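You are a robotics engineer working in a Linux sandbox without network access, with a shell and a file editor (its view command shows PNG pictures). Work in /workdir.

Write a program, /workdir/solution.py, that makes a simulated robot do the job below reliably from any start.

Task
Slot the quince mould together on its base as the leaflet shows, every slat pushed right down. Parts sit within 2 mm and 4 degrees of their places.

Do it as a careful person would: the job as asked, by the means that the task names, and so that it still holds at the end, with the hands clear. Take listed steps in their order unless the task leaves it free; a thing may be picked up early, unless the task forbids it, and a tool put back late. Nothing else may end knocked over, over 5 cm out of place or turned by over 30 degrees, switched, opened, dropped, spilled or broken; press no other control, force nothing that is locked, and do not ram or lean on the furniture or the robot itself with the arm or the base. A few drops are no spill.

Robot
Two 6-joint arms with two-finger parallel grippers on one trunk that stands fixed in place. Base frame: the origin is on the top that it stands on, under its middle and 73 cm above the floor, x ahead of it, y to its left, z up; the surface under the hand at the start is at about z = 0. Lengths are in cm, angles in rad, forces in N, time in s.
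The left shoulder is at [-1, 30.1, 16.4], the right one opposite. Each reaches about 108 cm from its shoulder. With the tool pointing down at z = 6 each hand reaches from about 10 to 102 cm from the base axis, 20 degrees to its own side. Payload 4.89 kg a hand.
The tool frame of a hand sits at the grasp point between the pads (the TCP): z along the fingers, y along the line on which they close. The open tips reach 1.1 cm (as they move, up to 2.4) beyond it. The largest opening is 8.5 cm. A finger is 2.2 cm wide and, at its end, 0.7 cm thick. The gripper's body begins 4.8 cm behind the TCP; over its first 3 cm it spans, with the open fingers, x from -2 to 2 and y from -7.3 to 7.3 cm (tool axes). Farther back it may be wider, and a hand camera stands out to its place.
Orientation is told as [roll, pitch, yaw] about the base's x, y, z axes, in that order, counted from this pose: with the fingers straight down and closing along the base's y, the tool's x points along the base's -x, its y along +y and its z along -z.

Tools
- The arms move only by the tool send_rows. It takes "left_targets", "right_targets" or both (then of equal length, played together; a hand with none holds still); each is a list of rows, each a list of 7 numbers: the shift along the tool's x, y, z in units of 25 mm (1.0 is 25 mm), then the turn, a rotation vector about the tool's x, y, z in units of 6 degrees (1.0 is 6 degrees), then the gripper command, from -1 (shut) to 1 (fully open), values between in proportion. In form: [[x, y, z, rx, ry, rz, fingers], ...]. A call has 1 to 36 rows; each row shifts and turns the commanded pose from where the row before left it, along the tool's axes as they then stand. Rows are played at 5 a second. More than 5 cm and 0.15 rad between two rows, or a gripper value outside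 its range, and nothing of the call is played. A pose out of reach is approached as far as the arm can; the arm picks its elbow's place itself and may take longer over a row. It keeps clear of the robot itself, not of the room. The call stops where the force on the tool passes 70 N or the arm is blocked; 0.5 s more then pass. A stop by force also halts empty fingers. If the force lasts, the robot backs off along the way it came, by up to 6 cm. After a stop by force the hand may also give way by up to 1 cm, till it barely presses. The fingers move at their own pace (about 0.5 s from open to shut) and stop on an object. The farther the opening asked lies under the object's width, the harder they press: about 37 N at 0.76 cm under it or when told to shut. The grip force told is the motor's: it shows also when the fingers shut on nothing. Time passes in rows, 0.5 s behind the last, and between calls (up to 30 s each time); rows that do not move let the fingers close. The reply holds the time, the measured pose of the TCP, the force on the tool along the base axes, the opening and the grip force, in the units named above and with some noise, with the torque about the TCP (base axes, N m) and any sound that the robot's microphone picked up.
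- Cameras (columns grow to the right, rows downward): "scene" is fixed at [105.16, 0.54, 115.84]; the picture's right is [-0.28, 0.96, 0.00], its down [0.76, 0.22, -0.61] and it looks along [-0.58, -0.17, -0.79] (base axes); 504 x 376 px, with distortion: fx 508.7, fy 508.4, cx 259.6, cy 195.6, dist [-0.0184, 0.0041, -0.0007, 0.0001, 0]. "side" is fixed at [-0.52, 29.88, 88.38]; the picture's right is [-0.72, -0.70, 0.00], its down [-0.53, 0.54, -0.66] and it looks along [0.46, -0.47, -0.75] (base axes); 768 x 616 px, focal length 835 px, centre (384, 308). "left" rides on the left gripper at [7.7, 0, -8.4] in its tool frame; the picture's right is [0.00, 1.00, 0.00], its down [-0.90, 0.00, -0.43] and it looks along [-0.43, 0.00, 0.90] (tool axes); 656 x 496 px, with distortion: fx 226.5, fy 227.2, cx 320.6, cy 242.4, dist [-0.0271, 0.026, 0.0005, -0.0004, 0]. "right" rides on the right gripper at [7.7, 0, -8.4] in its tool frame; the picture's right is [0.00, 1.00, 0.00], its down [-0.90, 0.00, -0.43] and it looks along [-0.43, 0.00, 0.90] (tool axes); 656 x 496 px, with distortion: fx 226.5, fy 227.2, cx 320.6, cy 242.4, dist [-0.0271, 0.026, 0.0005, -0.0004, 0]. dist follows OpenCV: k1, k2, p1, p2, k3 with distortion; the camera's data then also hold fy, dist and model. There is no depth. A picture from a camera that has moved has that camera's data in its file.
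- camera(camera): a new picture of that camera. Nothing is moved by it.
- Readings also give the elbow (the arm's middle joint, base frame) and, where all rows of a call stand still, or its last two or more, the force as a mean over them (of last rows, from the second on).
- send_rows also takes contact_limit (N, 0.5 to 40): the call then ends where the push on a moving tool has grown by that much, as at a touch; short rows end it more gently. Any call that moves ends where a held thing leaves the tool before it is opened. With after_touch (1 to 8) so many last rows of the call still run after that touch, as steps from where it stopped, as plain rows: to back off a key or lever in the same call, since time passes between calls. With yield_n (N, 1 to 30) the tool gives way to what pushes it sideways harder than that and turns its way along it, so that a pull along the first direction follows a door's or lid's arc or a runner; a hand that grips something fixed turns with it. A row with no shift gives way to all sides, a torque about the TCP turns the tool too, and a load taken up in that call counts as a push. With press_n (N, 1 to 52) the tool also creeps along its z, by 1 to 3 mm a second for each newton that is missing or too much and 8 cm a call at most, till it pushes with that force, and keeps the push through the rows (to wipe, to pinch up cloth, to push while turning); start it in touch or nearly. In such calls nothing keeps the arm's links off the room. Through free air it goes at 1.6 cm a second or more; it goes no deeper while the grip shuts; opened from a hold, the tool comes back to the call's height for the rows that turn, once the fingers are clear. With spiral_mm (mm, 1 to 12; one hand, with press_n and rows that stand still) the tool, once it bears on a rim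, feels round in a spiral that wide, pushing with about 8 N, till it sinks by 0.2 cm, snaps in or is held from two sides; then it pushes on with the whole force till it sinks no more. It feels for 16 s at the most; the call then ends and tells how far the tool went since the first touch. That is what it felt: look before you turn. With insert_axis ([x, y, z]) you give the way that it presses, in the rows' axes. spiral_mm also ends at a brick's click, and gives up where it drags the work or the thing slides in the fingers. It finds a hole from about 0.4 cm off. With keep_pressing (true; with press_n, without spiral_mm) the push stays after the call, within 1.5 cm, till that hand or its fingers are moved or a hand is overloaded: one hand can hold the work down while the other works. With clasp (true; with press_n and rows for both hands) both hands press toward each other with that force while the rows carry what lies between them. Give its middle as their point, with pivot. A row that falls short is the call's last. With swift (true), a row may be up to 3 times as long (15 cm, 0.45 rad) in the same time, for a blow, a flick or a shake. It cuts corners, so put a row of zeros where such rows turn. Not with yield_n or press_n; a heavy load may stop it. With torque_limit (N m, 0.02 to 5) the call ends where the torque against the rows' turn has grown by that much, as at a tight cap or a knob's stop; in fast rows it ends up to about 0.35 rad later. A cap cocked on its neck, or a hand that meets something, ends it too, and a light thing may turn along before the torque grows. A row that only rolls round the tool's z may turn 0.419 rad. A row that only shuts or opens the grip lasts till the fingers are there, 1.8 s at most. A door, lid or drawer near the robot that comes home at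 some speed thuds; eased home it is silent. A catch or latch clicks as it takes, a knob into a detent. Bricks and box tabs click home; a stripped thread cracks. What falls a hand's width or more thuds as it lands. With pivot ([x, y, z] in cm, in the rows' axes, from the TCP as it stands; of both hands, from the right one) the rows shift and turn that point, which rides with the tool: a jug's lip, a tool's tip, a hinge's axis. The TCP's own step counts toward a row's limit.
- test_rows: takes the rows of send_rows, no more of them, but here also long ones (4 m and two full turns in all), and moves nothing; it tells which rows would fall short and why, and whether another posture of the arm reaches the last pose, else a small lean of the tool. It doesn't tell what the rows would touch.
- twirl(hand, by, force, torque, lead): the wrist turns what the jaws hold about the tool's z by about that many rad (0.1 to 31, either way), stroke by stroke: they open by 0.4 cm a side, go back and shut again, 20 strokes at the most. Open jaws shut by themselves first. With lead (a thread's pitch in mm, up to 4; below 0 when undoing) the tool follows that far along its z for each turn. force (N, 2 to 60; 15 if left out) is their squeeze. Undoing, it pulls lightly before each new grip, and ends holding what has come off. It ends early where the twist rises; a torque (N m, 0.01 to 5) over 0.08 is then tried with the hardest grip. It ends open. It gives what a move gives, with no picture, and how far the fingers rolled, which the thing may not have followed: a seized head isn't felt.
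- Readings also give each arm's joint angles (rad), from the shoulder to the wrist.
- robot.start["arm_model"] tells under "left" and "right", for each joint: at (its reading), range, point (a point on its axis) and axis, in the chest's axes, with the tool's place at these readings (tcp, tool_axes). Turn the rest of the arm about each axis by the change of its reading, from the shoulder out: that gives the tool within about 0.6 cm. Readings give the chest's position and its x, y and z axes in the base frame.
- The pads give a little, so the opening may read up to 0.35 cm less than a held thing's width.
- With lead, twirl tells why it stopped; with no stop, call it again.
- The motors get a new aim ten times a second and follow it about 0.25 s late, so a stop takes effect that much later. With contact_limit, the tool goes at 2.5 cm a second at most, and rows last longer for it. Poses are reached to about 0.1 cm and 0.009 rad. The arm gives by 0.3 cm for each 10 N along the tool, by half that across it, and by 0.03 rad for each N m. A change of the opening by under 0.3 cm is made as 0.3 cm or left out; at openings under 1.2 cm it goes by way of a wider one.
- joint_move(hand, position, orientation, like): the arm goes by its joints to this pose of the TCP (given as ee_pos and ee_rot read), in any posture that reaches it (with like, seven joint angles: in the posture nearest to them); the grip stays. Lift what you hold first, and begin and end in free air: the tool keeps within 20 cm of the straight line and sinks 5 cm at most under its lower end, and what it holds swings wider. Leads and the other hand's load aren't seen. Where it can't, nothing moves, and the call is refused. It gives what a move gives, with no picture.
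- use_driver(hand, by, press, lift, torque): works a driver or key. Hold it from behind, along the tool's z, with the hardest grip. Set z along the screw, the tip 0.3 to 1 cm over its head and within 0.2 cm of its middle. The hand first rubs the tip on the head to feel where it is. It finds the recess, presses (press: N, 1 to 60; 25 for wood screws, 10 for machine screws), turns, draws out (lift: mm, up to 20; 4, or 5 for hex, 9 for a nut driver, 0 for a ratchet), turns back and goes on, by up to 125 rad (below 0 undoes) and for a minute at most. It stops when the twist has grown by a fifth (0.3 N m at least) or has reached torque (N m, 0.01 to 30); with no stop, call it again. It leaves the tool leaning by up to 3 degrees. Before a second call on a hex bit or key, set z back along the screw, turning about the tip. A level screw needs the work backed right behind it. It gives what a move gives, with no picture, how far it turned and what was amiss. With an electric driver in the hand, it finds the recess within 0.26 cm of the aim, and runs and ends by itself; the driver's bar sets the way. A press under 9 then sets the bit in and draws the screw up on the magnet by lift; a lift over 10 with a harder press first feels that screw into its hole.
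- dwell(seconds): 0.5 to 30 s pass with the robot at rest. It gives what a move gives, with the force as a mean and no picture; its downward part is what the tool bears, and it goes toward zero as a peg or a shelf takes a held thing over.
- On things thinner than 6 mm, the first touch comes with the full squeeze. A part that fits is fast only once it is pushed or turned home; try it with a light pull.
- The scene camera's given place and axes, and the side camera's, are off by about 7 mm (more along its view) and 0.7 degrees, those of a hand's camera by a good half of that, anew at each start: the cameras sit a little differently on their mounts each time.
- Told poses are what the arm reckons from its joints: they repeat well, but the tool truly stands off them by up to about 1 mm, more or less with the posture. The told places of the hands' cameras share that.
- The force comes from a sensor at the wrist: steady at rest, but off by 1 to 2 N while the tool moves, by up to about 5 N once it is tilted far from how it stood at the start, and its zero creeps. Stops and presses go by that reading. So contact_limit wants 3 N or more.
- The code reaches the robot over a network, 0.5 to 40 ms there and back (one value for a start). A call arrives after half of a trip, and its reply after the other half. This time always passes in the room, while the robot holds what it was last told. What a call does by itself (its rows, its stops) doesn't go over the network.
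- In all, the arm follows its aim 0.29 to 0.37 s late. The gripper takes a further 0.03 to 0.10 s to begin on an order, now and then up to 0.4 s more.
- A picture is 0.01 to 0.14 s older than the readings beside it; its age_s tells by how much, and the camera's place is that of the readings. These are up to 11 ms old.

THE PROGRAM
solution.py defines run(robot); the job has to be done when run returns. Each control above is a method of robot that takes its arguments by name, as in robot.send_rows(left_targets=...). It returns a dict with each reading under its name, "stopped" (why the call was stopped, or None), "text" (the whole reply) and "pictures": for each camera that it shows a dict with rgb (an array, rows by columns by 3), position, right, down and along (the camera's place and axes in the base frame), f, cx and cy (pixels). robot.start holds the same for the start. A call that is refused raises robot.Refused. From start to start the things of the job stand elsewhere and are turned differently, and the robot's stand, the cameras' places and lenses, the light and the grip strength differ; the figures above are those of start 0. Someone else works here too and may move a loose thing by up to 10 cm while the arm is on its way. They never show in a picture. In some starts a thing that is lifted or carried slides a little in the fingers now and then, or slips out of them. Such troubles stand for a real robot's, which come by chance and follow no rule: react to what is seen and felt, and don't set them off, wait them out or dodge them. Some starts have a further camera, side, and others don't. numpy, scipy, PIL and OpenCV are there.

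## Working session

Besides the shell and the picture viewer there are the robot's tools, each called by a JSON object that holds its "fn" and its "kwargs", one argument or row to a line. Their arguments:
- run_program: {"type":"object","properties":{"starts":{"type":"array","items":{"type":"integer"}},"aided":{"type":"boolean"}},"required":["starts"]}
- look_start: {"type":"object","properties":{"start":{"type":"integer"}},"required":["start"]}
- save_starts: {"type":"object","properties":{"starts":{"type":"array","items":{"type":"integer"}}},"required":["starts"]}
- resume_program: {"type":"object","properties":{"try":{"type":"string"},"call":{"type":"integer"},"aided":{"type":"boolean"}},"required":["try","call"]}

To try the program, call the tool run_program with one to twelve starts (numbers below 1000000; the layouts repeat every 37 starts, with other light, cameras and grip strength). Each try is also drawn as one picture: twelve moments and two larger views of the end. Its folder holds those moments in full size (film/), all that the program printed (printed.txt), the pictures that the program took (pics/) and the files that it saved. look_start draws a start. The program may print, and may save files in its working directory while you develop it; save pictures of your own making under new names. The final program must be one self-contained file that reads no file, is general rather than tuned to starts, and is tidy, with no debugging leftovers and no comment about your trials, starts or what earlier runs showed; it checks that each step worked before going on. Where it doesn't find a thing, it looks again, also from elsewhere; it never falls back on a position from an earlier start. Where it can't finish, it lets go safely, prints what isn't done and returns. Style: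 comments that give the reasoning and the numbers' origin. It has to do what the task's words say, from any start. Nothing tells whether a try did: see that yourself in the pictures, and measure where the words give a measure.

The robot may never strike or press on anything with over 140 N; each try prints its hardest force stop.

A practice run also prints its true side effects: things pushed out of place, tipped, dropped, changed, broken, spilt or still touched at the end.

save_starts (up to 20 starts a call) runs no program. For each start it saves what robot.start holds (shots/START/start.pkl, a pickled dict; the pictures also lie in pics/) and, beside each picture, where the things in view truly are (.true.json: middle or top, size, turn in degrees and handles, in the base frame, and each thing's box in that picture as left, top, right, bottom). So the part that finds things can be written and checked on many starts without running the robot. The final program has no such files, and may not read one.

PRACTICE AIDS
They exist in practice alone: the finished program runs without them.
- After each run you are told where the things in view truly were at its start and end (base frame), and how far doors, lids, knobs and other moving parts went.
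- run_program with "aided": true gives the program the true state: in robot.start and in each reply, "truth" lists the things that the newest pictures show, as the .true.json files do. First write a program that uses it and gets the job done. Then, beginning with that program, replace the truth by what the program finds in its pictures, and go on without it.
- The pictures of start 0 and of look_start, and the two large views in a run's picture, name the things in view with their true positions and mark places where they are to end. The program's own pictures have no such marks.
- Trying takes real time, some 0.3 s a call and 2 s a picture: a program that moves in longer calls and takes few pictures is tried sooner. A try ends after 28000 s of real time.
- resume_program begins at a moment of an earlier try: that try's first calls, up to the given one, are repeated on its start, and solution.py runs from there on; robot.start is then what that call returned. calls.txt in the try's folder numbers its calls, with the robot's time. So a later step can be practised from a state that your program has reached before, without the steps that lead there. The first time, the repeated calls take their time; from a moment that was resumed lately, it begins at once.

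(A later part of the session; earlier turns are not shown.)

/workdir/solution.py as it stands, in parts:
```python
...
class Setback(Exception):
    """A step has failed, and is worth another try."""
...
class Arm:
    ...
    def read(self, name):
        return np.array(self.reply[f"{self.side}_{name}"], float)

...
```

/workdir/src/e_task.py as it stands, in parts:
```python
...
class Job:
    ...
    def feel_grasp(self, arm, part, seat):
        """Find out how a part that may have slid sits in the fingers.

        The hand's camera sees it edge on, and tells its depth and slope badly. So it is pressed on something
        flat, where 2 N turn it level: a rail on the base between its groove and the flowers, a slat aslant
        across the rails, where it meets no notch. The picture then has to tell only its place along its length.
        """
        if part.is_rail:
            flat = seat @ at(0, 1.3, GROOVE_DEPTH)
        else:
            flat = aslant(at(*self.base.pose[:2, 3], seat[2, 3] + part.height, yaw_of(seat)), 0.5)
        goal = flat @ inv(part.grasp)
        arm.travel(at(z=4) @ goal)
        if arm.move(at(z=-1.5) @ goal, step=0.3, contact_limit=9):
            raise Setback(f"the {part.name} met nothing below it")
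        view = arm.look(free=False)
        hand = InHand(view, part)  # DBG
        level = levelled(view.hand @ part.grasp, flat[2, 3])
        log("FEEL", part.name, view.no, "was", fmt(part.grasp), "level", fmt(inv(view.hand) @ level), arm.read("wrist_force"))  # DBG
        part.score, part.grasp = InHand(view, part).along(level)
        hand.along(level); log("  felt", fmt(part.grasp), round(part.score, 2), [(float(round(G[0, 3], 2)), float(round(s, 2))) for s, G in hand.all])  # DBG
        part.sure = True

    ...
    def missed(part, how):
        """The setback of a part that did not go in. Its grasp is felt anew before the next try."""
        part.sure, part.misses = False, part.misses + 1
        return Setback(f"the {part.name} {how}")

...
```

```bash
cd /workdir; cp -r src tmp/src_v8e; python3 - <<'E'
p='src/e_task.py'
s=open(p).read()
a='''            raise Setback(f"the {part.name} met nothing below it")'''
b='''            raise self.missed(part, "met nothing below it")'''
assert s.count(a)==1
open(p,'w').write(s.replace(a,b))
E
python3 build.py final; wc -l solution.py; awk 'length>120' solution.py | wc -l; grep -n "DBG\|log(\|print(\|open(" solution.py; python3 -m pyflakes solution.py 2>&1 | head; cp solution.py tmp/final_v8.py; md5sum solution.py; sed -n 1,330p solution.py
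```

```text
1844 solution.py
0
474:        ratio = np.log(smooth[..., 0] / smooth[..., 1])
1844:        print(f"Not done: {trouble}.", f"Not in place: {missing}." if missing else "The mould is unchecked.")
python3.13: No module named pyflakes
bded17e44b3c9257f04f71b999b7008a  solution.py
"""Slot the quince mould together: three rails into the base's grooves, then four slats into their notches.

All seeing is done with the hands' cameras, by laying edge models of the boards and parts on the pictures.
A groove leaves only 0.6 mm either way, so each camera is first calibrated on the base. A part is taken from
its holder, lined up in pictures that show both it and the base, and set in by touch. A part that slides in the
fingers is measured anew. One that falls is searched for, picked up and, if need be, turned upright between the
two hands. At the end the whole mould is looked over.

Lengths are in cm, angles in rad, forces in N. A pose is a 4 x 4 matrix. A hand's frame is the tool's frame
turned half round its y, so that a hand that points straight down has the same axes as the robot's base.
"""
from collections import namedtuple
from contextlib import suppress
from itertools import permutations, product

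import cv2
import numpy as np
from numpy.linalg import inv, norm
from scipy.ndimage import gaussian_filter1d
from scipy.optimize import least_squares
from scipy.spatial.transform import Rotation

# The mould's sizes, as measured in close pictures. The places are those in the leaflet's view from above.
BASE_TOP = 2.6
GROOVE_DEPTH = 0.7
PLAY = 0.06  # between a rail and its groove, all round
MOULD_HEIGHT = 4.5  # from the base's top to the top of rails and slats
THICK, THIN = 1.0, 0.6
NOTCH_DEPTH = 2.3
NOTCH_PLAY = 0.045  # on each side
BEVEL = 0.2  # at a notch's mouth
RAIL_PLACES = ((-5.6, THICK), (0.0, THIN), (5.6, THICK))  # across the base, with the thickness that goes there
SLAT_PLACES = ((-9.3, THICK), (-3.1, THIN), (3.1, THIN), (9.3, THICK))  # along the base
HOLDER_TOP = 1.8
HOLDER_FLOOR = 0.8  # of its slots
HOLDER_PITCH = 4.8  # from slot to slot

# The table that the robot is fixed to, in y, as the pictures show it. The base lies near its middle.
TABLE_MIDDLE, TABLE_HALF = -10.0, 57.0

# The robot's figures, from its description.
FLIP = np.diag([-1.0, 1.0, -1.0])  # from a hand's axes to the tool's
MOUNT = np.array([[0, 0.9023, 0.4311, -7.7],  # the told pose of a hand's camera in the hand's frame
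                  [1, 0, 0, 0],
                  [0, 0.4311, -0.9023, 8.4],
                  [0, 0, 0, 1]])
SHOULDER = (-1.0, 30.1)  # the left one
MAX_OPENING = 8.5
TIP = 2.4  # how far the shut fingertips reach beyond the TCP
FINGER = 1.15  # half a finger's width, with half a millimetre to spare
SCATTER = np.repeat([0.08, 0.006], 3)  # the part of a miss of the arm's aim that may be mere chance

# Heights of the TCP.
CARRY_Z = 14.5  # a carried rail hangs 4.5 below it, and so clears the mould's top at 7.1 by 3
SEARCH_Z = 17.0  # clears parts that lie on others, and a pixel is still only 1 mm
SURVEY_Z = 30.0  # the fingers clear the leaflet, which is 27 high, and a board is seen with all round it
PARK_Z = 38.0  # well above the leaflet, over which a hand may start or wait
MEETING = (28.0, 0.0, 25.0)  # for a part that changes hands: between the arms, well short of the leaflet

# How far the top of a part may be off its seat: along, across and up.
SEATED = (0.25, 0.22, 0.35)  # the task's 2 mm, and what the pictures may add to that in each direction
LEANING = (0.25, 1.25, 0.35)  # the play lets a rail lean by 0.18 rad in its groove, or 0.95 at its top
PROUD = (0.25, 0.25, 1.5)  # a slat that has entered the notches but is not down

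# How many small steps aside a part is aimed after 0, 1, 2 ... misses, in case the pictures mislead each time.
DITHER = (0, 0, 1, -1, 2, -2)

# Pictures.
WOOD = 0.2  # a redness between that of paper and that of wood, see View.redness
SHARP, WIDE = 0.8, 1.5  # how many pixels an edge may be off, for a fitted pose and for a rough one
PLAIN = 0.3  # what the grain of plain wood scores in an edge map, where a sharp edge scores 1
CELL = 0.33  # the grid of a picture that is redrawn as a plan: two pixels from SURVEY_Z


class Trouble(Exception):
    """A step has failed in a way that the program cannot mend."""


class Setback(Exception):
    """A step has failed, and is worth another try."""


# ------------------------------------------------------------------ poses
def pose(shift=(0, 0, 0), turn=(0, 0, 0)):
    """The pose with this origin and this rotation vector."""
    T = np.eye(4)
    T[:3, :3] = Rotation.from_rotvec(turn).as_matrix()
    T[:3, 3] = shift
    return T


def twist(T):
    """The origin and the rotation vector of a pose."""
    return np.r_[T[:3, 3], Rotation.from_matrix(T[:3, :3]).as_rotvec()]


def at(x=0.0, y=0.0, z=0.0, yaw=0.0):
    return pose((x, y, z), (0, 0, yaw))


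def rolled(angle):
    return pose(turn=(angle, 0, 0))


def pitched(angle):
    return pose(turn=(0, angle, 0))


def apply(T, points):
    return np.asarray(points, float) @ T[:3, :3].T + T[:3, 3]


def apply_all(poses, points, shift=True):
    """The points under each of the poses. Without shift they are directions."""
    return np.einsum("nij,mj->nmi", poses[:, :3, :3], points) + shift * poses[:, None, :3, 3]


def yaw_of(T):
    return np.arctan2(T[1, 0], T[0, 0])


def wrap(angle, period=2 * np.pi):
    return (angle + period / 2) % period - period / 2


def levelled(T, z):
    """T without its tilt, at height z."""
    return at(T[0, 3], T[1, 3], z, yaw_of(T))


def facing(T, yaw=0.0):
    """T or T turned half round, whichever points nearer to the given yaw. Boards and parts are alike both ways."""
    return T if abs(wrap(yaw_of(T) - yaw)) <= np.pi / 2 else T @ at(yaw=np.pi)


def aslant(T, angle):
    """T turned by that angle about its z, to the side that is easier on the wrist."""
    return T @ at(yaw=-np.copysign(angle, yaw_of(T)))


# ------------------------------------------------------------------ boxes: (pose, half size)
def box(x, y, z):
    """The box that spans these three ranges."""
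    low, high = np.transpose([x, y, z])
    return pose((low + high) / 2), np.abs(high - low) / 2


def carried(T, boxes):
    return [(T @ Q, half) for Q, half in boxes]


def tip_reach(opening):
    """The fingers swing on links 5.72 long, so their tips reach 2.4 beyond the TCP when shut and 1.1 when open."""
    return np.sqrt(5.72 ** 2 - (opening / 2 - 0.55) ** 2) - 3.28


def gripper(opening):
    """Fingers, knuckles and body in the hand's frame, as described and as the hand's own camera shows them."""
    y, z = opening / 2, -tip_reach(opening)
    links = (FINGER, 0.9, 0, 1), (FINGER, 1.45, 1, 4.2), (1.9, 3.2, 4.2, 6.2), (1.4, 4.8 - 0.2 * opening, 5.2, 7)
    fingers = [box((-wide, wide), (s * y, s * (y + thick)), (z + low, z + high))
               for wide, thick, low, high in links for s in (-1, 1)]
    span = 6.1 + 0.15 * opening
    return fingers + [box((-2, 2), (-span, span), (4.6, 8.2)), box((-3.4, 3.4), (-3.8, 3.8), (6.1, 12.7))]


def whole_hand(opening):
    """The gripper with its camera and the wrist."""
    return gripper(opening) + [box((-10, 0), (-3, 3), (6.8, 12)), box((-6, 6), (-6, 6), (14, 30))]


def cramped(hand):
    """How far the hand is inside the space before a shoulder that neither arm can fold into, as test_rows maps it."""
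    x, y, _ = apply(hand, (0, 0, 16))
    return max(23.5 - np.hypot(x - 6, abs(y) - 39), 0)


def clearance(poses, boxes, obstacles):
    """For each pose, the least gap between the boxes that it carries and the obstacles; not above 0 if they meet."""
    gaps = np.full(len(poses), np.inf)
    for (T, own), (Q, other) in product(boxes, obstacles):
        relative = inv(Q) @ poses @ T
        R = relative[:, :3, :3]
        # Two boxes that don't meet are parted along an axis of one of them, or across one axis of each.
        mine = R.transpose(0, 2, 1)
        crossed = np.cross(mine[:, :, None], np.eye(3)).reshape(-1, 9, 3) + (1e-9, 0, 0)
        axes = np.hstack([mine, np.broadcast_to(np.eye(3), R.shape), crossed / norm(crossed, axis=2, keepdims=True)])
        apart = np.abs(axes @ relative[:, :3, 3:])[..., 0] - np.abs(axes @ R) @ own - np.abs(axes) @ other
        gaps = np.minimum(gaps, apart.max(1))
    return gaps


def free_path(eye, rays, boxes, margin):
    """How far each unit ray from eye gets before it meets one of the boxes, grown by margin."""
    distance = np.full(len(rays), 1e3)
    for T, half in boxes:
        start, ray = apply(inv(T), eye), rays @ T[:3, :3] + 1e-12
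        a, b = (-half - margin - start) / ray, (half + margin - start) / ray
        enter, leave = np.minimum(a, b).max(1), np.maximum(a, b).min(1)
        distance = np.where((enter < leave) & (leave > 0), np.minimum(distance, enter), distance)
    return distance


# ------------------------------------------------------------------ edge models
# A model has a row for each point on an edge: the point, the edge's direction, its outward side, and its kind.
# The kinds: any change of colour; darker on the outward side; a thin dark line; wood against the cloth.
ANY, DARKER, LINE, RIM = range(4)


def edge(a, b, out, kind, step=0.3, trim=0.2):
    """The edge from a to b, without its ends, where other edges blur into it."""
    a, b = np.array(a, float), np.array(b, float)
    length = norm(b - a)
    along = (b - a) / length
    s = np.linspace(trim, length - trim, max(3, int(length / step)))
    return np.hstack([a + s[:, None] * along, np.tile(np.r_[along, out, kind], (len(s), 1))])


def rectangle(y, hx, hy, kind, inward=False):
    """A level rectangle with half sides hx and hy, round the point (0, y)."""
    k = -1 if inward else 1
    sides = []
    for s in (-1, 1):
        sides.append(edge((-hx, y + s * hy, 0), (hx, y + s * hy, 0), (0, s * k, 0), kind))
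        sides.append(edge((s * hx, y - hy, 0), (s * hx, y + hy, 0), (s * k, 0, 0), kind, step=0.2))
    return np.vstack(sides)


def flowers():
    """The petals' outer arcs of the six flowers on the base, as measured. They fix its place along the grooves."""
    def ray(angles):
        return np.stack([np.cos(angles), np.sin(angles), 0 * angles], -1).reshape(-1, 3)

    petal, arc = np.meshgrid(np.arange(6) * np.pi / 3, np.linspace(-1.5, 1.5, 7))
    out = ray(petal + arc)
    ring = np.hstack([0.98 * ray(petal) + 0.445 * out, np.cross((0, 0, 1), out), out, np.full((len(out), 1), LINE)])
    return np.vstack([ring + np.r_[x, y, np.zeros(8)] for x in (-6.125, 0, 6.125) for y in (-2.71, 2.71)])


def moved(edges, T):
    R = T[:3, :3]
    return np.hstack([apply(T, edges[:, :3]), edges[:, 3:6] @ R.T, edges[:, 6:9] @ R.T, edges[:, 9:]])


class Part:
    """A rail or a slat. Its frame is in the middle of its top edge, x along it and z up."""

    def __init__(self, name, is_rail, thickness, holder, slot, place):
        self.name, self.is_rail, self.thickness, self.holder = name, is_rail, thickness, holder
        self.length, self.height = (23.0, 5.2) if is_rail else (15.0, 4.5)
        self.slot = at(y=slot * HOLDER_PITCH, z=HOLDER_FLOOR - HOLDER_TOP + self.height)  # in the holder's frame
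        self.place = place  # in the base's frame
        # The usual grasp: deep, and on a slat 2.4 off its middle so that the fingers go between the rails.
        self.hold = at(0, 0, 0.7) if is_rail else at(-2.4, 0, 0.5)

        self.where = "holder"  # then "hand", "base", or "loose" if it is anywhere else
        self.grasp = None  # its pose in the hand's frame
        self.width = thickness  # what the fingers span in that grasp
        self.ready = True  # whether it can be set in from that grasp
        self.sure = False  # whether it is known to sit in the fingers as grasp says
        self.score = 0.0  # how well that grasp fitted the picture when it was last known
        self.misses = 0  # failed tries to set it in or pass it on from that grasp
        self.lean = np.eye(4)  # how it stands off upright in its slot or groove
        self.seen = None  # its pose when it was last seen loose
        self.near = None  # where to begin the search for it
        self.slid = []  # each try to slide it: where it lay, whether from on top, and which way
        self.in_vain = []  # the hand's poses in the tries to pick it up that failed

        # The corners go clockwise round the face. A rail has its notches on top, a slat has them below.
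        cuts = [-self.length / 2]
        for x, width in SLAT_PLACES if is_rail else RAIL_PLACES:
            cuts += [x - width / 2 - NOTCH_PLAY, x + width / 2 + NOTCH_PLAY]
        cuts.append(self.length / 2)
        corners = np.array([(x, 0, z) for a, b in zip(cuts[::2], cuts[1::2]) for x, z in (
            (a, -NOTCH_DEPTH), (a, -BEVEL), (a + BEVEL, 0), (b - BEVEL, 0), (b, -BEVEL), (b, -NOTCH_DEPTH))])
        corners[[0, -1], 2] = -self.height
        self.corners = corners if is_rail else corners * (-1, 1, -1) - (0, 0, self.height)
        self.sides = list(zip(self.corners, np.roll(self.corners, -1, axis=0)))

    def lose(self, near):
        """Note that it is somewhere on the table, likely near this pose."""
        self.where, self.lean, self.seen, self.near = "loose", np.eye(4), None, near[:2, 3].copy()

    def within(self, T, seat, tolerance):
        """Whether at T it is upright and its top is that near to the seat, out to its last notches."""
        ends = np.array([[-1, 0, 0], [1, 0, 0]]) * (SLAT_PLACES if self.is_rail else RAIL_PLACES)[-1][0]
        off = apply(inv(facing(seat, yaw_of(T))) @ T, ends) - ends
        return T[2, 2] > 0.9 and (np.abs(off) < tolerance).all()

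    def flat(self, T, ground=0.0):
        """The pose that is nearest to T of those in which it lies flat on ground of that height."""
        x, y, _ = apply(T, (0, 0, -self.height / 2))
        middle = at(x, y, ground + self.thickness / 2, yaw_of(T)) @ rolled(np.copysign(np.pi / 2, T[2, 1]))
        return middle @ at(z=self.height / 2)

    def box(self, T):
        return T @ at(z=-self.height / 2), np.array([self.length, self.thickness, self.height]) / 2

    def outline(self):
        """The edges round both faces, and for each the normals of the two sides from which it can be seen."""
        edges, normals = [], []
        for a, b in self.sides:
            if norm(b - a) > 0.5:
                out = np.cross(b - a, (0, 1, 0)) / norm(b - a)
                # An edge within a notch shows only from its own face's side.
                outer = abs(a[2] - b[2]) > 3 or abs(a[2] + b[2] + self.height) > self.height - 0.01
                for face in np.array([(0, -1, 0), (0, 1, 0)]):
                    half = face * self.thickness / 2
                    edges.append(edge(a + half, b + half, out, ANY, step=0.45))
                    normals += [(face, out if outer else face)] * len(edges[-1])
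        return np.vstack(edges), np.array(normals)

    def top_edges(self, eye):
        """The top's long edges, and those edges across the thickness that show from the point eye."""
        half = np.array([0, self.thickness / 2, 0])
        edges = [edge(a + s * half, b + s * half, s * half, ANY, trim=0.1)
                 for a, b in self.sides if a[2] == b[2] == 0 for s in (-1, 1)]
        face = self.corners[:, ::2].astype(np.float32)
        sight = (eye - self.corners)[:, ::2]
        sight /= norm(sight, axis=1, keepdims=True)
        taken = []
        for k in np.argsort(np.abs(self.corners[:, 2] + BEVEL)):
            corner = self.corners[k]
            clear = all(cv2.pointPolygonTest(face, tuple(corner[::2] + d * sight[k]), False) < 0
                        for d in (0.05, 0.3, 0.6, 1.2, 2.0))
            # Edges less than 3 px or 0.014 rad apart blur into one, and the bevel's lower one is the stronger.
            if clear and corner[2] > -3 and all(norm(sight[k] - other) > 0.014 for other in taken):
                taken.append(sight[k])
                edges.append(edge(corner - half, corner + half, (1, 0, 0), ANY, step=0.12, trim=0.13))
        return np.vstack(edges)
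```

```bash
cd /workdir; sed -n 330,720p solution.py
```

```text
        return np.vstack(edges)


class Board:
    """The base or a holder: a flat block with grooves. Its frame is in the middle of its top, x along them."""

    def __init__(self, name, half, top):
        self.name, self.half, self.top = name, half, top
        self.pose = None

    def box(self):
        """It goes on below the table's top, since nothing can slip under it."""
        return self.pose @ at(z=-self.top), np.array([*self.half, self.top])


# ------------------------------------------------------------------ pictures
def direction(d):
    """Which of 8 directions, 22.5 degrees apart, a line along d in a picture has."""
    return np.round(np.arctan2(d[..., 1], d[..., 0]) * 8 / np.pi).astype(int) % 8


class View:
    """A picture from a hand's camera. eye_error is how that camera sits off its told pose, once that is known."""

    def __init__(self, picture, eye_error, opening):
        self.rgb = picture["rgb"].astype(np.float32)
        self.told = np.eye(4)
        axes = np.stack([picture["right"], picture["down"], picture["along"]], 1)
        self.told[:3, :3] = Rotation.from_matrix(axes).as_matrix()
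        self.told[:3, 3] = picture["position"]
        self.calibrated = eye_error is not None
        self.camera = self.told @ eye_error if self.calibrated else self.told
        self.eye = self.camera[:3, 3]
        self.hand = self.told @ inv(MOUNT)
        self.focal = np.array([picture["f"], picture.get("fy", picture["f"])])
        self.centre = np.array([picture["cx"], picture["cy"]])
        self.dist = np.array(picture.get("dist", np.zeros(5)), float)
        self.boxes = carried(self.hand, gripper(opening))  # what is in the camera's way
        self.maps = {}

    def project(self, points):
        """The pixels of these points, by OpenCV's lens model. Far outside the picture that model is held still."""
        q = (points - self.eye) @ self.camera[:3, :3]
        depth = np.maximum(q[..., 2], 1e-3)
        x, y = q[..., 0] / depth, q[..., 1] / depth
        r = x * x + y * y
        k1, k2, p1, p2, k3 = self.dist
        gain = np.polyval([k3, k2, k1, 1], np.minimum(r, 4))
        bent = np.stack([x * gain + 2 * p1 * x * y + p2 * (r + 2 * x * x),
                         y * gain + p1 * (r + 2 * y * y) + 2 * p2 * x * y], -1)
        return np.clip(bent * self.focal + self.centre, -1e4, 1e4)

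    def rays(self, uv):
        """The unit directions, in the base frame, in which these pixels look."""
        if len(uv) == 0:
            return np.zeros((0, 3))
        flat = cv2.undistortPoints((uv - self.centre)[:, None] / self.focal, np.eye(3), self.dist)[:, 0]
        rays = np.c_[flat, np.ones(len(flat))] @ self.camera[:3, :3].T
        return rays / norm(rays, axis=1, keepdims=True)

    def frames(self, points):
        """Which points fall within the picture."""
        uv = self.project(points)
        return ((uv > 2) & (uv < np.array(self.rgb.shape[1::-1]) - 3)).all(1)

    def sees(self, points, boxes=(), margin=0.1):
        """Which of them are not hidden by the hand or the boxes either. A point may lie on a box's near side."""
        distance = norm(points - self.eye, axis=1)
        free = free_path(self.eye, (points - self.eye) / distance[:, None], self.boxes + list(boxes), margin)
        return self.frames(points) & (distance < free + 0.4 + 2 * margin)

    def sample(self, uv, image):
        uv = uv.astype(np.float32)
        return cv2.remap(image, uv[..., 0], uv[..., 1], cv2.INTER_LINEAR, borderMode=cv2.BORDER_REPLICATE)

    def find_edges(self, edges, reach):
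        """Search across each edge point, reach pixels either way: the pixels, the way across, and which are found.

        Contrast counts as a share of the brightness, so light and shade are alike. The grain of the
        picture stays under 0.025 a pixel. Of two edges that are equally strong, the nearer one wins.
        """
        uv = self.project(edges[:, :3])
        along = self.project(edges[:, :3] + 0.01 * edges[:, 3:6]) - uv
        along /= norm(along, axis=1, keepdims=True) + 1e-12
        across = np.stack([-along[:, 1], along[:, 0]], 1)
        outward = self.project(edges[:, :3] + 0.01 * edges[:, 6:9]) - uv
        across *= np.sign(np.sum(across * outward, 1, keepdims=True))
        step, pad = 0.25, 8
        s = step * np.arange(-round(reach / step) - pad, round(reach / step) + pad + 1)
        line = uv[:, None] + s[:, None] * across[:, None]
        colour = sum(self.sample(line + k * along[:, None], self.rgb) for k in (-0.8, 0, 0.8)) / 3
        slope = gaussian_filter1d(colour, 0.6 / step, axis=1, order=1) / step
        bend = gaussian_filter1d(colour.mean(2), 0.6 / step, axis=1, order=2) / step ** 2
        change = norm(slope, axis=2) / np.sqrt(3)
        greener = np.maximum(2 * (slope[..., 1] - slope[..., 0]), 0.5 * change)
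        strength = np.choose(edges[:, 9:].astype(int), [change, -slope.mean(2), bend, greener])
        strength = strength / (colour.mean(2) + 25)
        a, b, c = strength[:, pad - 1:-pad - 1], strength[:, pad:-pad], strength[:, pad + 1:-pad + 1]
        peaks = np.where((b >= a) & (b > c), b, 0) * (1 - 0.5 * (s[pad:-pad] / reach) ** 2)
        pick = np.arange(len(uv)), peaks.argmax(1)
        a, b, c = a[pick], b[pick], c[pick]
        found = (peaks[pick] > 0) & (b > 0.025)
        offset = s[pick[1] + pad] + step * np.where(found, (a - c) / (2 * (a - 2 * b + c) - 1e-9), 0)
        return uv + offset[:, None] * across, across, found

    def edge_maps(self, blur):
        """For each of 8 directions, how close every pixel is to an edge that runs that way (0 to 1)."""
        if blur not in self.maps:
            smooth = cv2.GaussianBlur(self.rgb, (0, 0), 0.8)
            gy, gx = np.gradient(smooth, axis=(0, 1))
            tensor = ((gx + 1j * gy) ** 2).mean(2)
            strength = (np.sqrt(np.abs(tensor)) / (smooth.mean(2) + 25)).astype(np.float32)
            normal = np.angle(tensor) / 2
            v, u = np.indices(strength.shape, np.float32)
            # Only an edge's crest is kept, and all clear edges count alike.
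            crest = np.clip((strength - 0.01) / 0.025, 0, 1)
            for s in (-1, 1):
                beside = cv2.remap(strength, u + s * np.cos(normal), v + s * np.sin(normal), cv2.INTER_LINEAR)
                crest *= strength >= beside
            lines = [crest * (np.abs(wrap(normal - np.pi / 2 - k * np.pi / 8, np.pi)) < 0.33) for k in range(8)]
            # The blur leaves a thin line 1 / (2.5 * blur) of its height.
            maps = [cv2.GaussianBlur(m, (0, 0), blur) * blur * 2.5 for m in lines]
            self.maps[blur] = np.minimum(1, maps).astype(np.float16)
        return self.maps[blur]

    def cells(self, points, along):
        """Where edges at these points (arrays of any shape) fall in the edge maps, and whether inside them."""
        uv = self.project(points)
        k = direction(self.project(points + 0.05 * along) - uv)
        pixel = np.round(uv).astype(int)
        nearest = np.clip(pixel, 0, np.array(self.rgb.shape[1::-1]) - 1)
        return k, nearest, (nearest == pixel).all(-1)

    def support(self, edges, blur):
        """How well the picture bears out these edges, which lie within it."""
        k, pixel, _ = self.cells(edges[:, :3], edges[:, 3:6])
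        return self.edge_maps(blur)[k, pixel[:, 1], pixel[:, 0]].astype(float)

    def redness(self):
        """Log of red over green: paper has about 0.13, and wood over 0.28.

        It is counted from the green cloth, the least red thing in view, so that a colour cast drops out.
        """
        smooth = cv2.GaussianBlur(self.rgb, (0, 0), 1) + 8
        ratio = np.log(smooth[..., 0] / smooth[..., 1])
        return ratio - np.percentile(ratio, 8)

    def plan(self, z):
        """The picture redrawn on the plane at height z: grid points, their redness, and which are in sight."""
        reach = 1.3 * (self.eye[2] - z)
        xs, ys = (np.arange(c - reach, c + reach, CELL) for c in self.eye[:2])
        grid = np.stack(np.meshgrid(xs, ys, [z]), -1)[:, :, 0]
        seen = self.sees(grid.reshape(-1, 3), margin=0.3).reshape(grid.shape[:2])
        return grid, self.sample(self.project(grid), self.redness()), seen

    def wood_blocks(self, half, z, count=5):
        """The likeliest poses of a wooden rectangle of that size on the cloth.

        It scores up to 1 each for wood all over it, wood along its rim, and cloth round it. Mere wood scores 1.
        """
        grid, redness, seen = self.plan(z)
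        wood = np.where(seen, np.clip((redness - WOOD) / 0.08, -1, 1), 0).astype(np.float32)
        n = int((np.hypot(*half) + 3) / CELL)
        u, v = np.meshgrid(*[np.arange(-n, n + 1) * CELL] * 2)
        best, best_yaw = np.full(wood.shape, -9.0), np.zeros(wood.shape)
        for yaw in np.radians(np.arange(-90, 90, 2.5)):
            c, s = np.cos(yaw), np.sin(yaw)
            out = np.maximum(np.abs(c * u + s * v) - half[0], np.abs(c * v - s * u) - half[1])
            inner, band, ring = out < 0, (out < 0) & (out > -1.5), (out >= 0) & (out < 1.5)
            kernel = inner / inner.sum() + band / band.sum() - ring / ring.sum()
            score = cv2.filter2D(wood, -1, kernel.astype(np.float32), borderType=cv2.BORDER_CONSTANT)
            best_yaw[score > best] = yaw
            best = np.maximum(best, score)
        poses = []
        while len(poses) < count and best.max() >= 1.2:
            k = np.unravel_index(best.argmax(), best.shape)
            poses.append(at(*grid[k][:2], z, best_yaw[k]))
            best[norm(grid - grid[k], axis=2) < 2.5] = -9
        return poses


Fit = namedtuple("Fit", "pose share count")


def fit(views, model, start, spread, reaches=(6, 3, 1.5, 1.5)):
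    """The pose near start that lays a thing's edges on those in the pictures.

    model(view, pose) gives the edges in sight; spread is how far each of the six coordinates may be
    expected to be off; reaches are the search widths of the rounds, in pixels. Also told: how many edge
    points were found within 0.8 px, and their share. The share is the lower of that of the lengthwise and
    of the other edges, since a model that is shifted along the grooves still fits all lengthwise ones.
    """
    spread = np.maximum(np.asarray(spread, float), 1e-5)
    x = np.zeros(6)

    def placed(x):
        return start @ pose(x[:3], x[3:])

    def miss(x):
        return np.concatenate([np.sum((view.project(apply(placed(x), edges[:, :3])) - target) * across, 1)
                               for view, edges, target, across, _ in matches])

    for reach in reaches:
        sighted = [(view, model(view, placed(x))) for view in views]
        matches = [(view, edges, *view.find_edges(moved(edges, placed(x)), reach))
                   for view, edges in sighted if len(edges) >= 15]
        if not matches:
            return Fit(start, 0.0, 0)
        found = np.concatenate([match[4] for match in matches])
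        for _ in range(4):  # Gauss-Newton steps, in which points that miss by much count little
            r = miss(x)
            J = np.stack([(miss(x + 1e-4 * e) - r) / 1e-4 for e in np.eye(6)], 1)
            w = found / (1 + (r / (0.25 * reach)) ** 2)
            x = x - np.linalg.solve(J.T @ (J * w[:, None]) + np.diag(spread ** -2.0),
                                    J.T @ (w * r) + x / spread ** 2)
    good = found & (np.abs(miss(x)) < 0.8)
    lengthwise = np.concatenate([np.abs(match[1][:, 3]) > 0.7 for match in matches])
    share = min((good[kind].sum() + 2 * good.mean()) / (kind.sum() + 2) for kind in (lengthwise, ~lengthwise))
    return Fit(placed(x), share, int(good.sum()))


# ------------------------------------------------------------------ what is known of the table
class Scene:
    """The boards and parts, and where the pictures last showed them."""

    def __init__(self):
        self.base = Board("base", (13.0, 8.5), BASE_TOP)
        self.rail_holder = Board("rail holder", (12.7, 7.2), HOLDER_TOP)
        self.slat_holder = Board("slat holder", (8.7, 9.6), HOLDER_TOP)
        self.boards = [self.base, self.rail_holder, self.slat_holder]
        # In the leaflet's order: the rails, the two thin slats, the two end slats.
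        # The holders have the thick parts in their outer slots, as the mould will.
        self.rails = [Part(name, True, RAIL_PLACES[k][1], self.rail_holder, k - 1,
                           at(0, RAIL_PLACES[k][0], MOULD_HEIGHT))
                      for name, k in (("middle rail", 1), ("first side rail", 0), ("second side rail", 2))]
        self.slats = [Part(name, False, SLAT_PLACES[k][1], self.slat_holder, 1.5 - k,
                           at(SLAT_PLACES[k][0], 0, MOULD_HEIGHT, np.pi / 2))
                      for name, k in (("first thin slat", 1), ("second thin slat", 2),
                                      ("first end slat", 0), ("second end slat", 3))]
        self.parts = self.rails + self.slats
        self.leaflet = []  # a box round it, once it has been seen
        self.fence = 40.0  # a hand that keeps short of this x can't touch the leaflet

    def standing_on(self, board):
        """The parts that stand in the board, with their poses in its frame."""
        if board is self.base:
            return [(p, p.place) for p in self.parts if p.where == "base"]
        return [(p, p.slot) for p in self.parts if p.where == "holder" and p.holder is board]

    def grooves(self, board):
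        """The rim of each groove or slot in the board, with the part that goes there."""
        if board is self.base:
            homes = [(p, p.place) for p in self.rails]
        else:
            homes = [(p, p.slot) for p in self.parts if p.holder is board]
        return {p: rectangle(T[1, 3], p.length / 2 + PLAY, p.thickness / 2 + PLAY, DARKER, inward=True)
                for p, T in homes}

    def todo(self):
        return [part for part in self.parts if part.where != "base"]

    def rails_locked(self):
        """Once a slat is in, no rail can be lifted out."""
        return any(slat.where == "base" for slat in self.slats)

    def shift_rail(self, rail, x):
        """A rail sits at x along its groove. The slats' places follow the mean of the three rails."""
        for slat in self.slats:
            slat.place[0, 3] += (x - rail.place[0, 3]) / len(self.rails)
        rail.place[0, 3] = x

    def poses(self, without=None):
        """The parts on the table whose poses are known, with these."""
        poses = [(p, board.pose @ T @ p.lean) for board in self.boards if board.pose is not None
                 for p, T in self.standing_on(board)]
        poses += [(p, p.seen) for p in self.parts if p.where == "loose" and p.seen is not None]
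        return [(p, T) for p, T in poses if p is not without]

    def boxes(self, without=None):
        """All that is known to stand on the table."""
        boards = [board.box() for board in self.boards if board.pose is not None]
        return self.leaflet + boards + [p.box(T) for p, T in self.poses(without)]

    def edges(self, view, without=None):
        """Points, close together, on all edges of known things that this view may show."""
        edges = [moved(p.outline()[0], T) for p, T in self.poses(without)]
        for board in self.boards:
            if board.pose is not None:
                rim = rectangle(0, *board.half, RIM)
                marks = [rim, moved(rim, at(z=-board.top)), *self.grooves(board).values()]
                edges.append(moved(np.vstack(marks + [flowers()] * (board is self.base)), board.pose))
        edges = np.vstack(edges)
        edges = edges[view.sees(edges[:, :3], self.boxes(without), margin=0)]
        return np.vstack([edges + np.c_[s * edges[:, 3:6], np.zeros((len(edges), 7))] for s in (-0.15, 0, 0.15)])

    def spot_leaflet(self, views):
        """The leaflet faces the robot and leans back by 0.35 rad. Its foot is the nearest paper beyond the base."""
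        paper = []
        for view in views:
            grid, redness, seen = view.plan(0)
            patches = seen & (np.abs(redness - 0.13) < 0.05)
            # Where wood blurs into the cloth it has paper's colour too, but only in thin lines.
            paper.append(grid[cv2.erode(patches.astype(np.uint8), np.ones((9, 3))) > 0])
        paper = np.vstack(paper)
        paper = paper[(paper[:, 0] > self.base.pose[0, 3] + 6) & (np.abs(paper[:, 1] - self.base.pose[1, 3]) < 35)]
        if len(paper) < 200:
            return
        foot = np.percentile(paper[:, 0], 1)
        right, left = np.percentile(paper[paper[:, 0] < foot + 2, 1], (1, 99))
        # It is 42 wide, and what is not seen of that may be on either side. The erosion has taken 1.2 off the foot.
        if left - right > 30 or not self.leaflet:
            middle = at(foot - 1.2, (left + right) / 2) @ pitched(0.35) @ at(10, 0, 13)
            self.leaflet, self.fence = [(middle, np.array([10, 42 - min(left - right, 40) / 2, 16]))], foot - 5

    def board_model(self, board):
        """The edges by which a board is known: its rim, its empty grooves, and a holder's parts.

        The base's flowers count too, until slats stand round them and put them in the shade.
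        Seen from beyond one of its sides, a board meets the cloth not at the rim but at that side's foot.
        """
        standing = self.standing_on(board)
        marks = [rim for p, rim in self.grooves(board).items() if p not in dict(standing)]
        if board is self.base and all(p.is_rail for p, _ in standing):
            marks.append(flowers())
        held = [] if board is self.base else standing

        def model(view, T):
            rim = rectangle(0, *board.half, RIM)
            rim[np.sum((apply(inv(T), view.eye) - rim[:, :3]) * rim[:, 6:9], 1) > 0, 2] = -board.top
            edges = np.vstack([rim, *marks, *(moved(p.top_edges(apply(inv(T @ Q), view.eye)), Q) for p, Q in held)])
            return edges[view.sees(apply(T, edges[:, :3]), [p.box(T @ Q) for p, Q in standing])]
        return model

    def spot(self, views, board, search=0.0):
        """The board's pose in these views, or None. It is looked for where it was, then up to search from there."""
        model, view = self.board_model(board), views[0]
        # Boards lie flat, but an uncalibrated camera makes them seem up to 1 off the table.
        spread = [1, 1, 0.1, 0.004, 0.004, 0.1] if view.calibrated else [1, 1, 0.4, 0.015, 0.015, 0.1]

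        def fits():
            if board.pose is not None:
                yield fit(views, model, board.pose, spread, (3, 2, 1.5, 1.5))
                yield fit(views, model, board.pose, spread, (10, 6, 3, 1.5, 1.5))
            if search:
                last = np.eye(4) if board.pose is None else board.pose
                starts = [facing(T, yaw_of(last)) for T in view.wood_blocks(board.half, board.top)
                          if norm((T - last)[:2, 3]) < search]
                starts = [fit(views, model, T, spread, (12, 8, 5)).pose for T in starts]
                starts = [levelled(T, board.top if view.calibrated else T[2, 3]) for T in starts]
                tried = sorted((fit(views, model, T, spread) for T in starts), key=lambda f: -f.share)
                yield from tried
                # A fit that has the grooves right can settle a petal's width off along them.
                for rough, x in product(sorted(tried, key=lambda f: -f.count)[:2], (-1, 1)):
                    yield fit(views, model, rough.pose @ at(x), spread)

        # A wrong fit can match half the edges in one view, but not in several at once.
        # A holder's dark parts show fewer of their edges than the base does.
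        best = Fit(None, 0.45 if len(views) > 1 else 0.62 if board is self.base else 0.55, 0)
        for found in fits():
            if found.share > best.share and found.count > 80:
                best = found
            if best.share > 0.85:
                break
        if best.pose is not None:
            board.pose = levelled(best.pose, board.top)
        return best.pose

    def stands_at(self, views, part, T):
        """Fit of a part that should stand at T. In its groove it may lean by 0.18 rad, and a little more if knocked."""
        foot, others = at(z=-part.height), self.boxes(without=part)

        def model(view, Q):
            edges = part.top_edges(apply(inv(Q), view.eye))
            return edges[view.sees(apply(Q, edges[:, :3]), others, margin=0)]

        fits = [fit(views, model, T @ foot @ rolled(lean) @ inv(foot), [0.1, 0.15, 0.2, 0, 0.02, 0.01], (4, 2, 1.5))
                for lean in (0, -0.06, 0.06, -0.12, 0.12, -0.18, 0.18, -0.24, 0.24)]
        # A leaning pose has to fit clearly better than the upright one.
        return max(fits, key=lambda f: f.share + 0.15 * (f is fits[0]))

    def review(self, views):
        """After a fall: note anew how the boards lie, which may be 10 off by now, and how their parts lean."""
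        self.spot_leaflet(views)
        for board in self.boards:
            if self.spot(views, board) is None:
                self.spot(views, board, search=12)
            for part, T in self.standing_on(board):
                found = self.stands_at(views, part, board.pose @ T)
                part.lean = inv(board.pose @ T) @ found.pose if found.share > 0.4 else np.eye(4)
```

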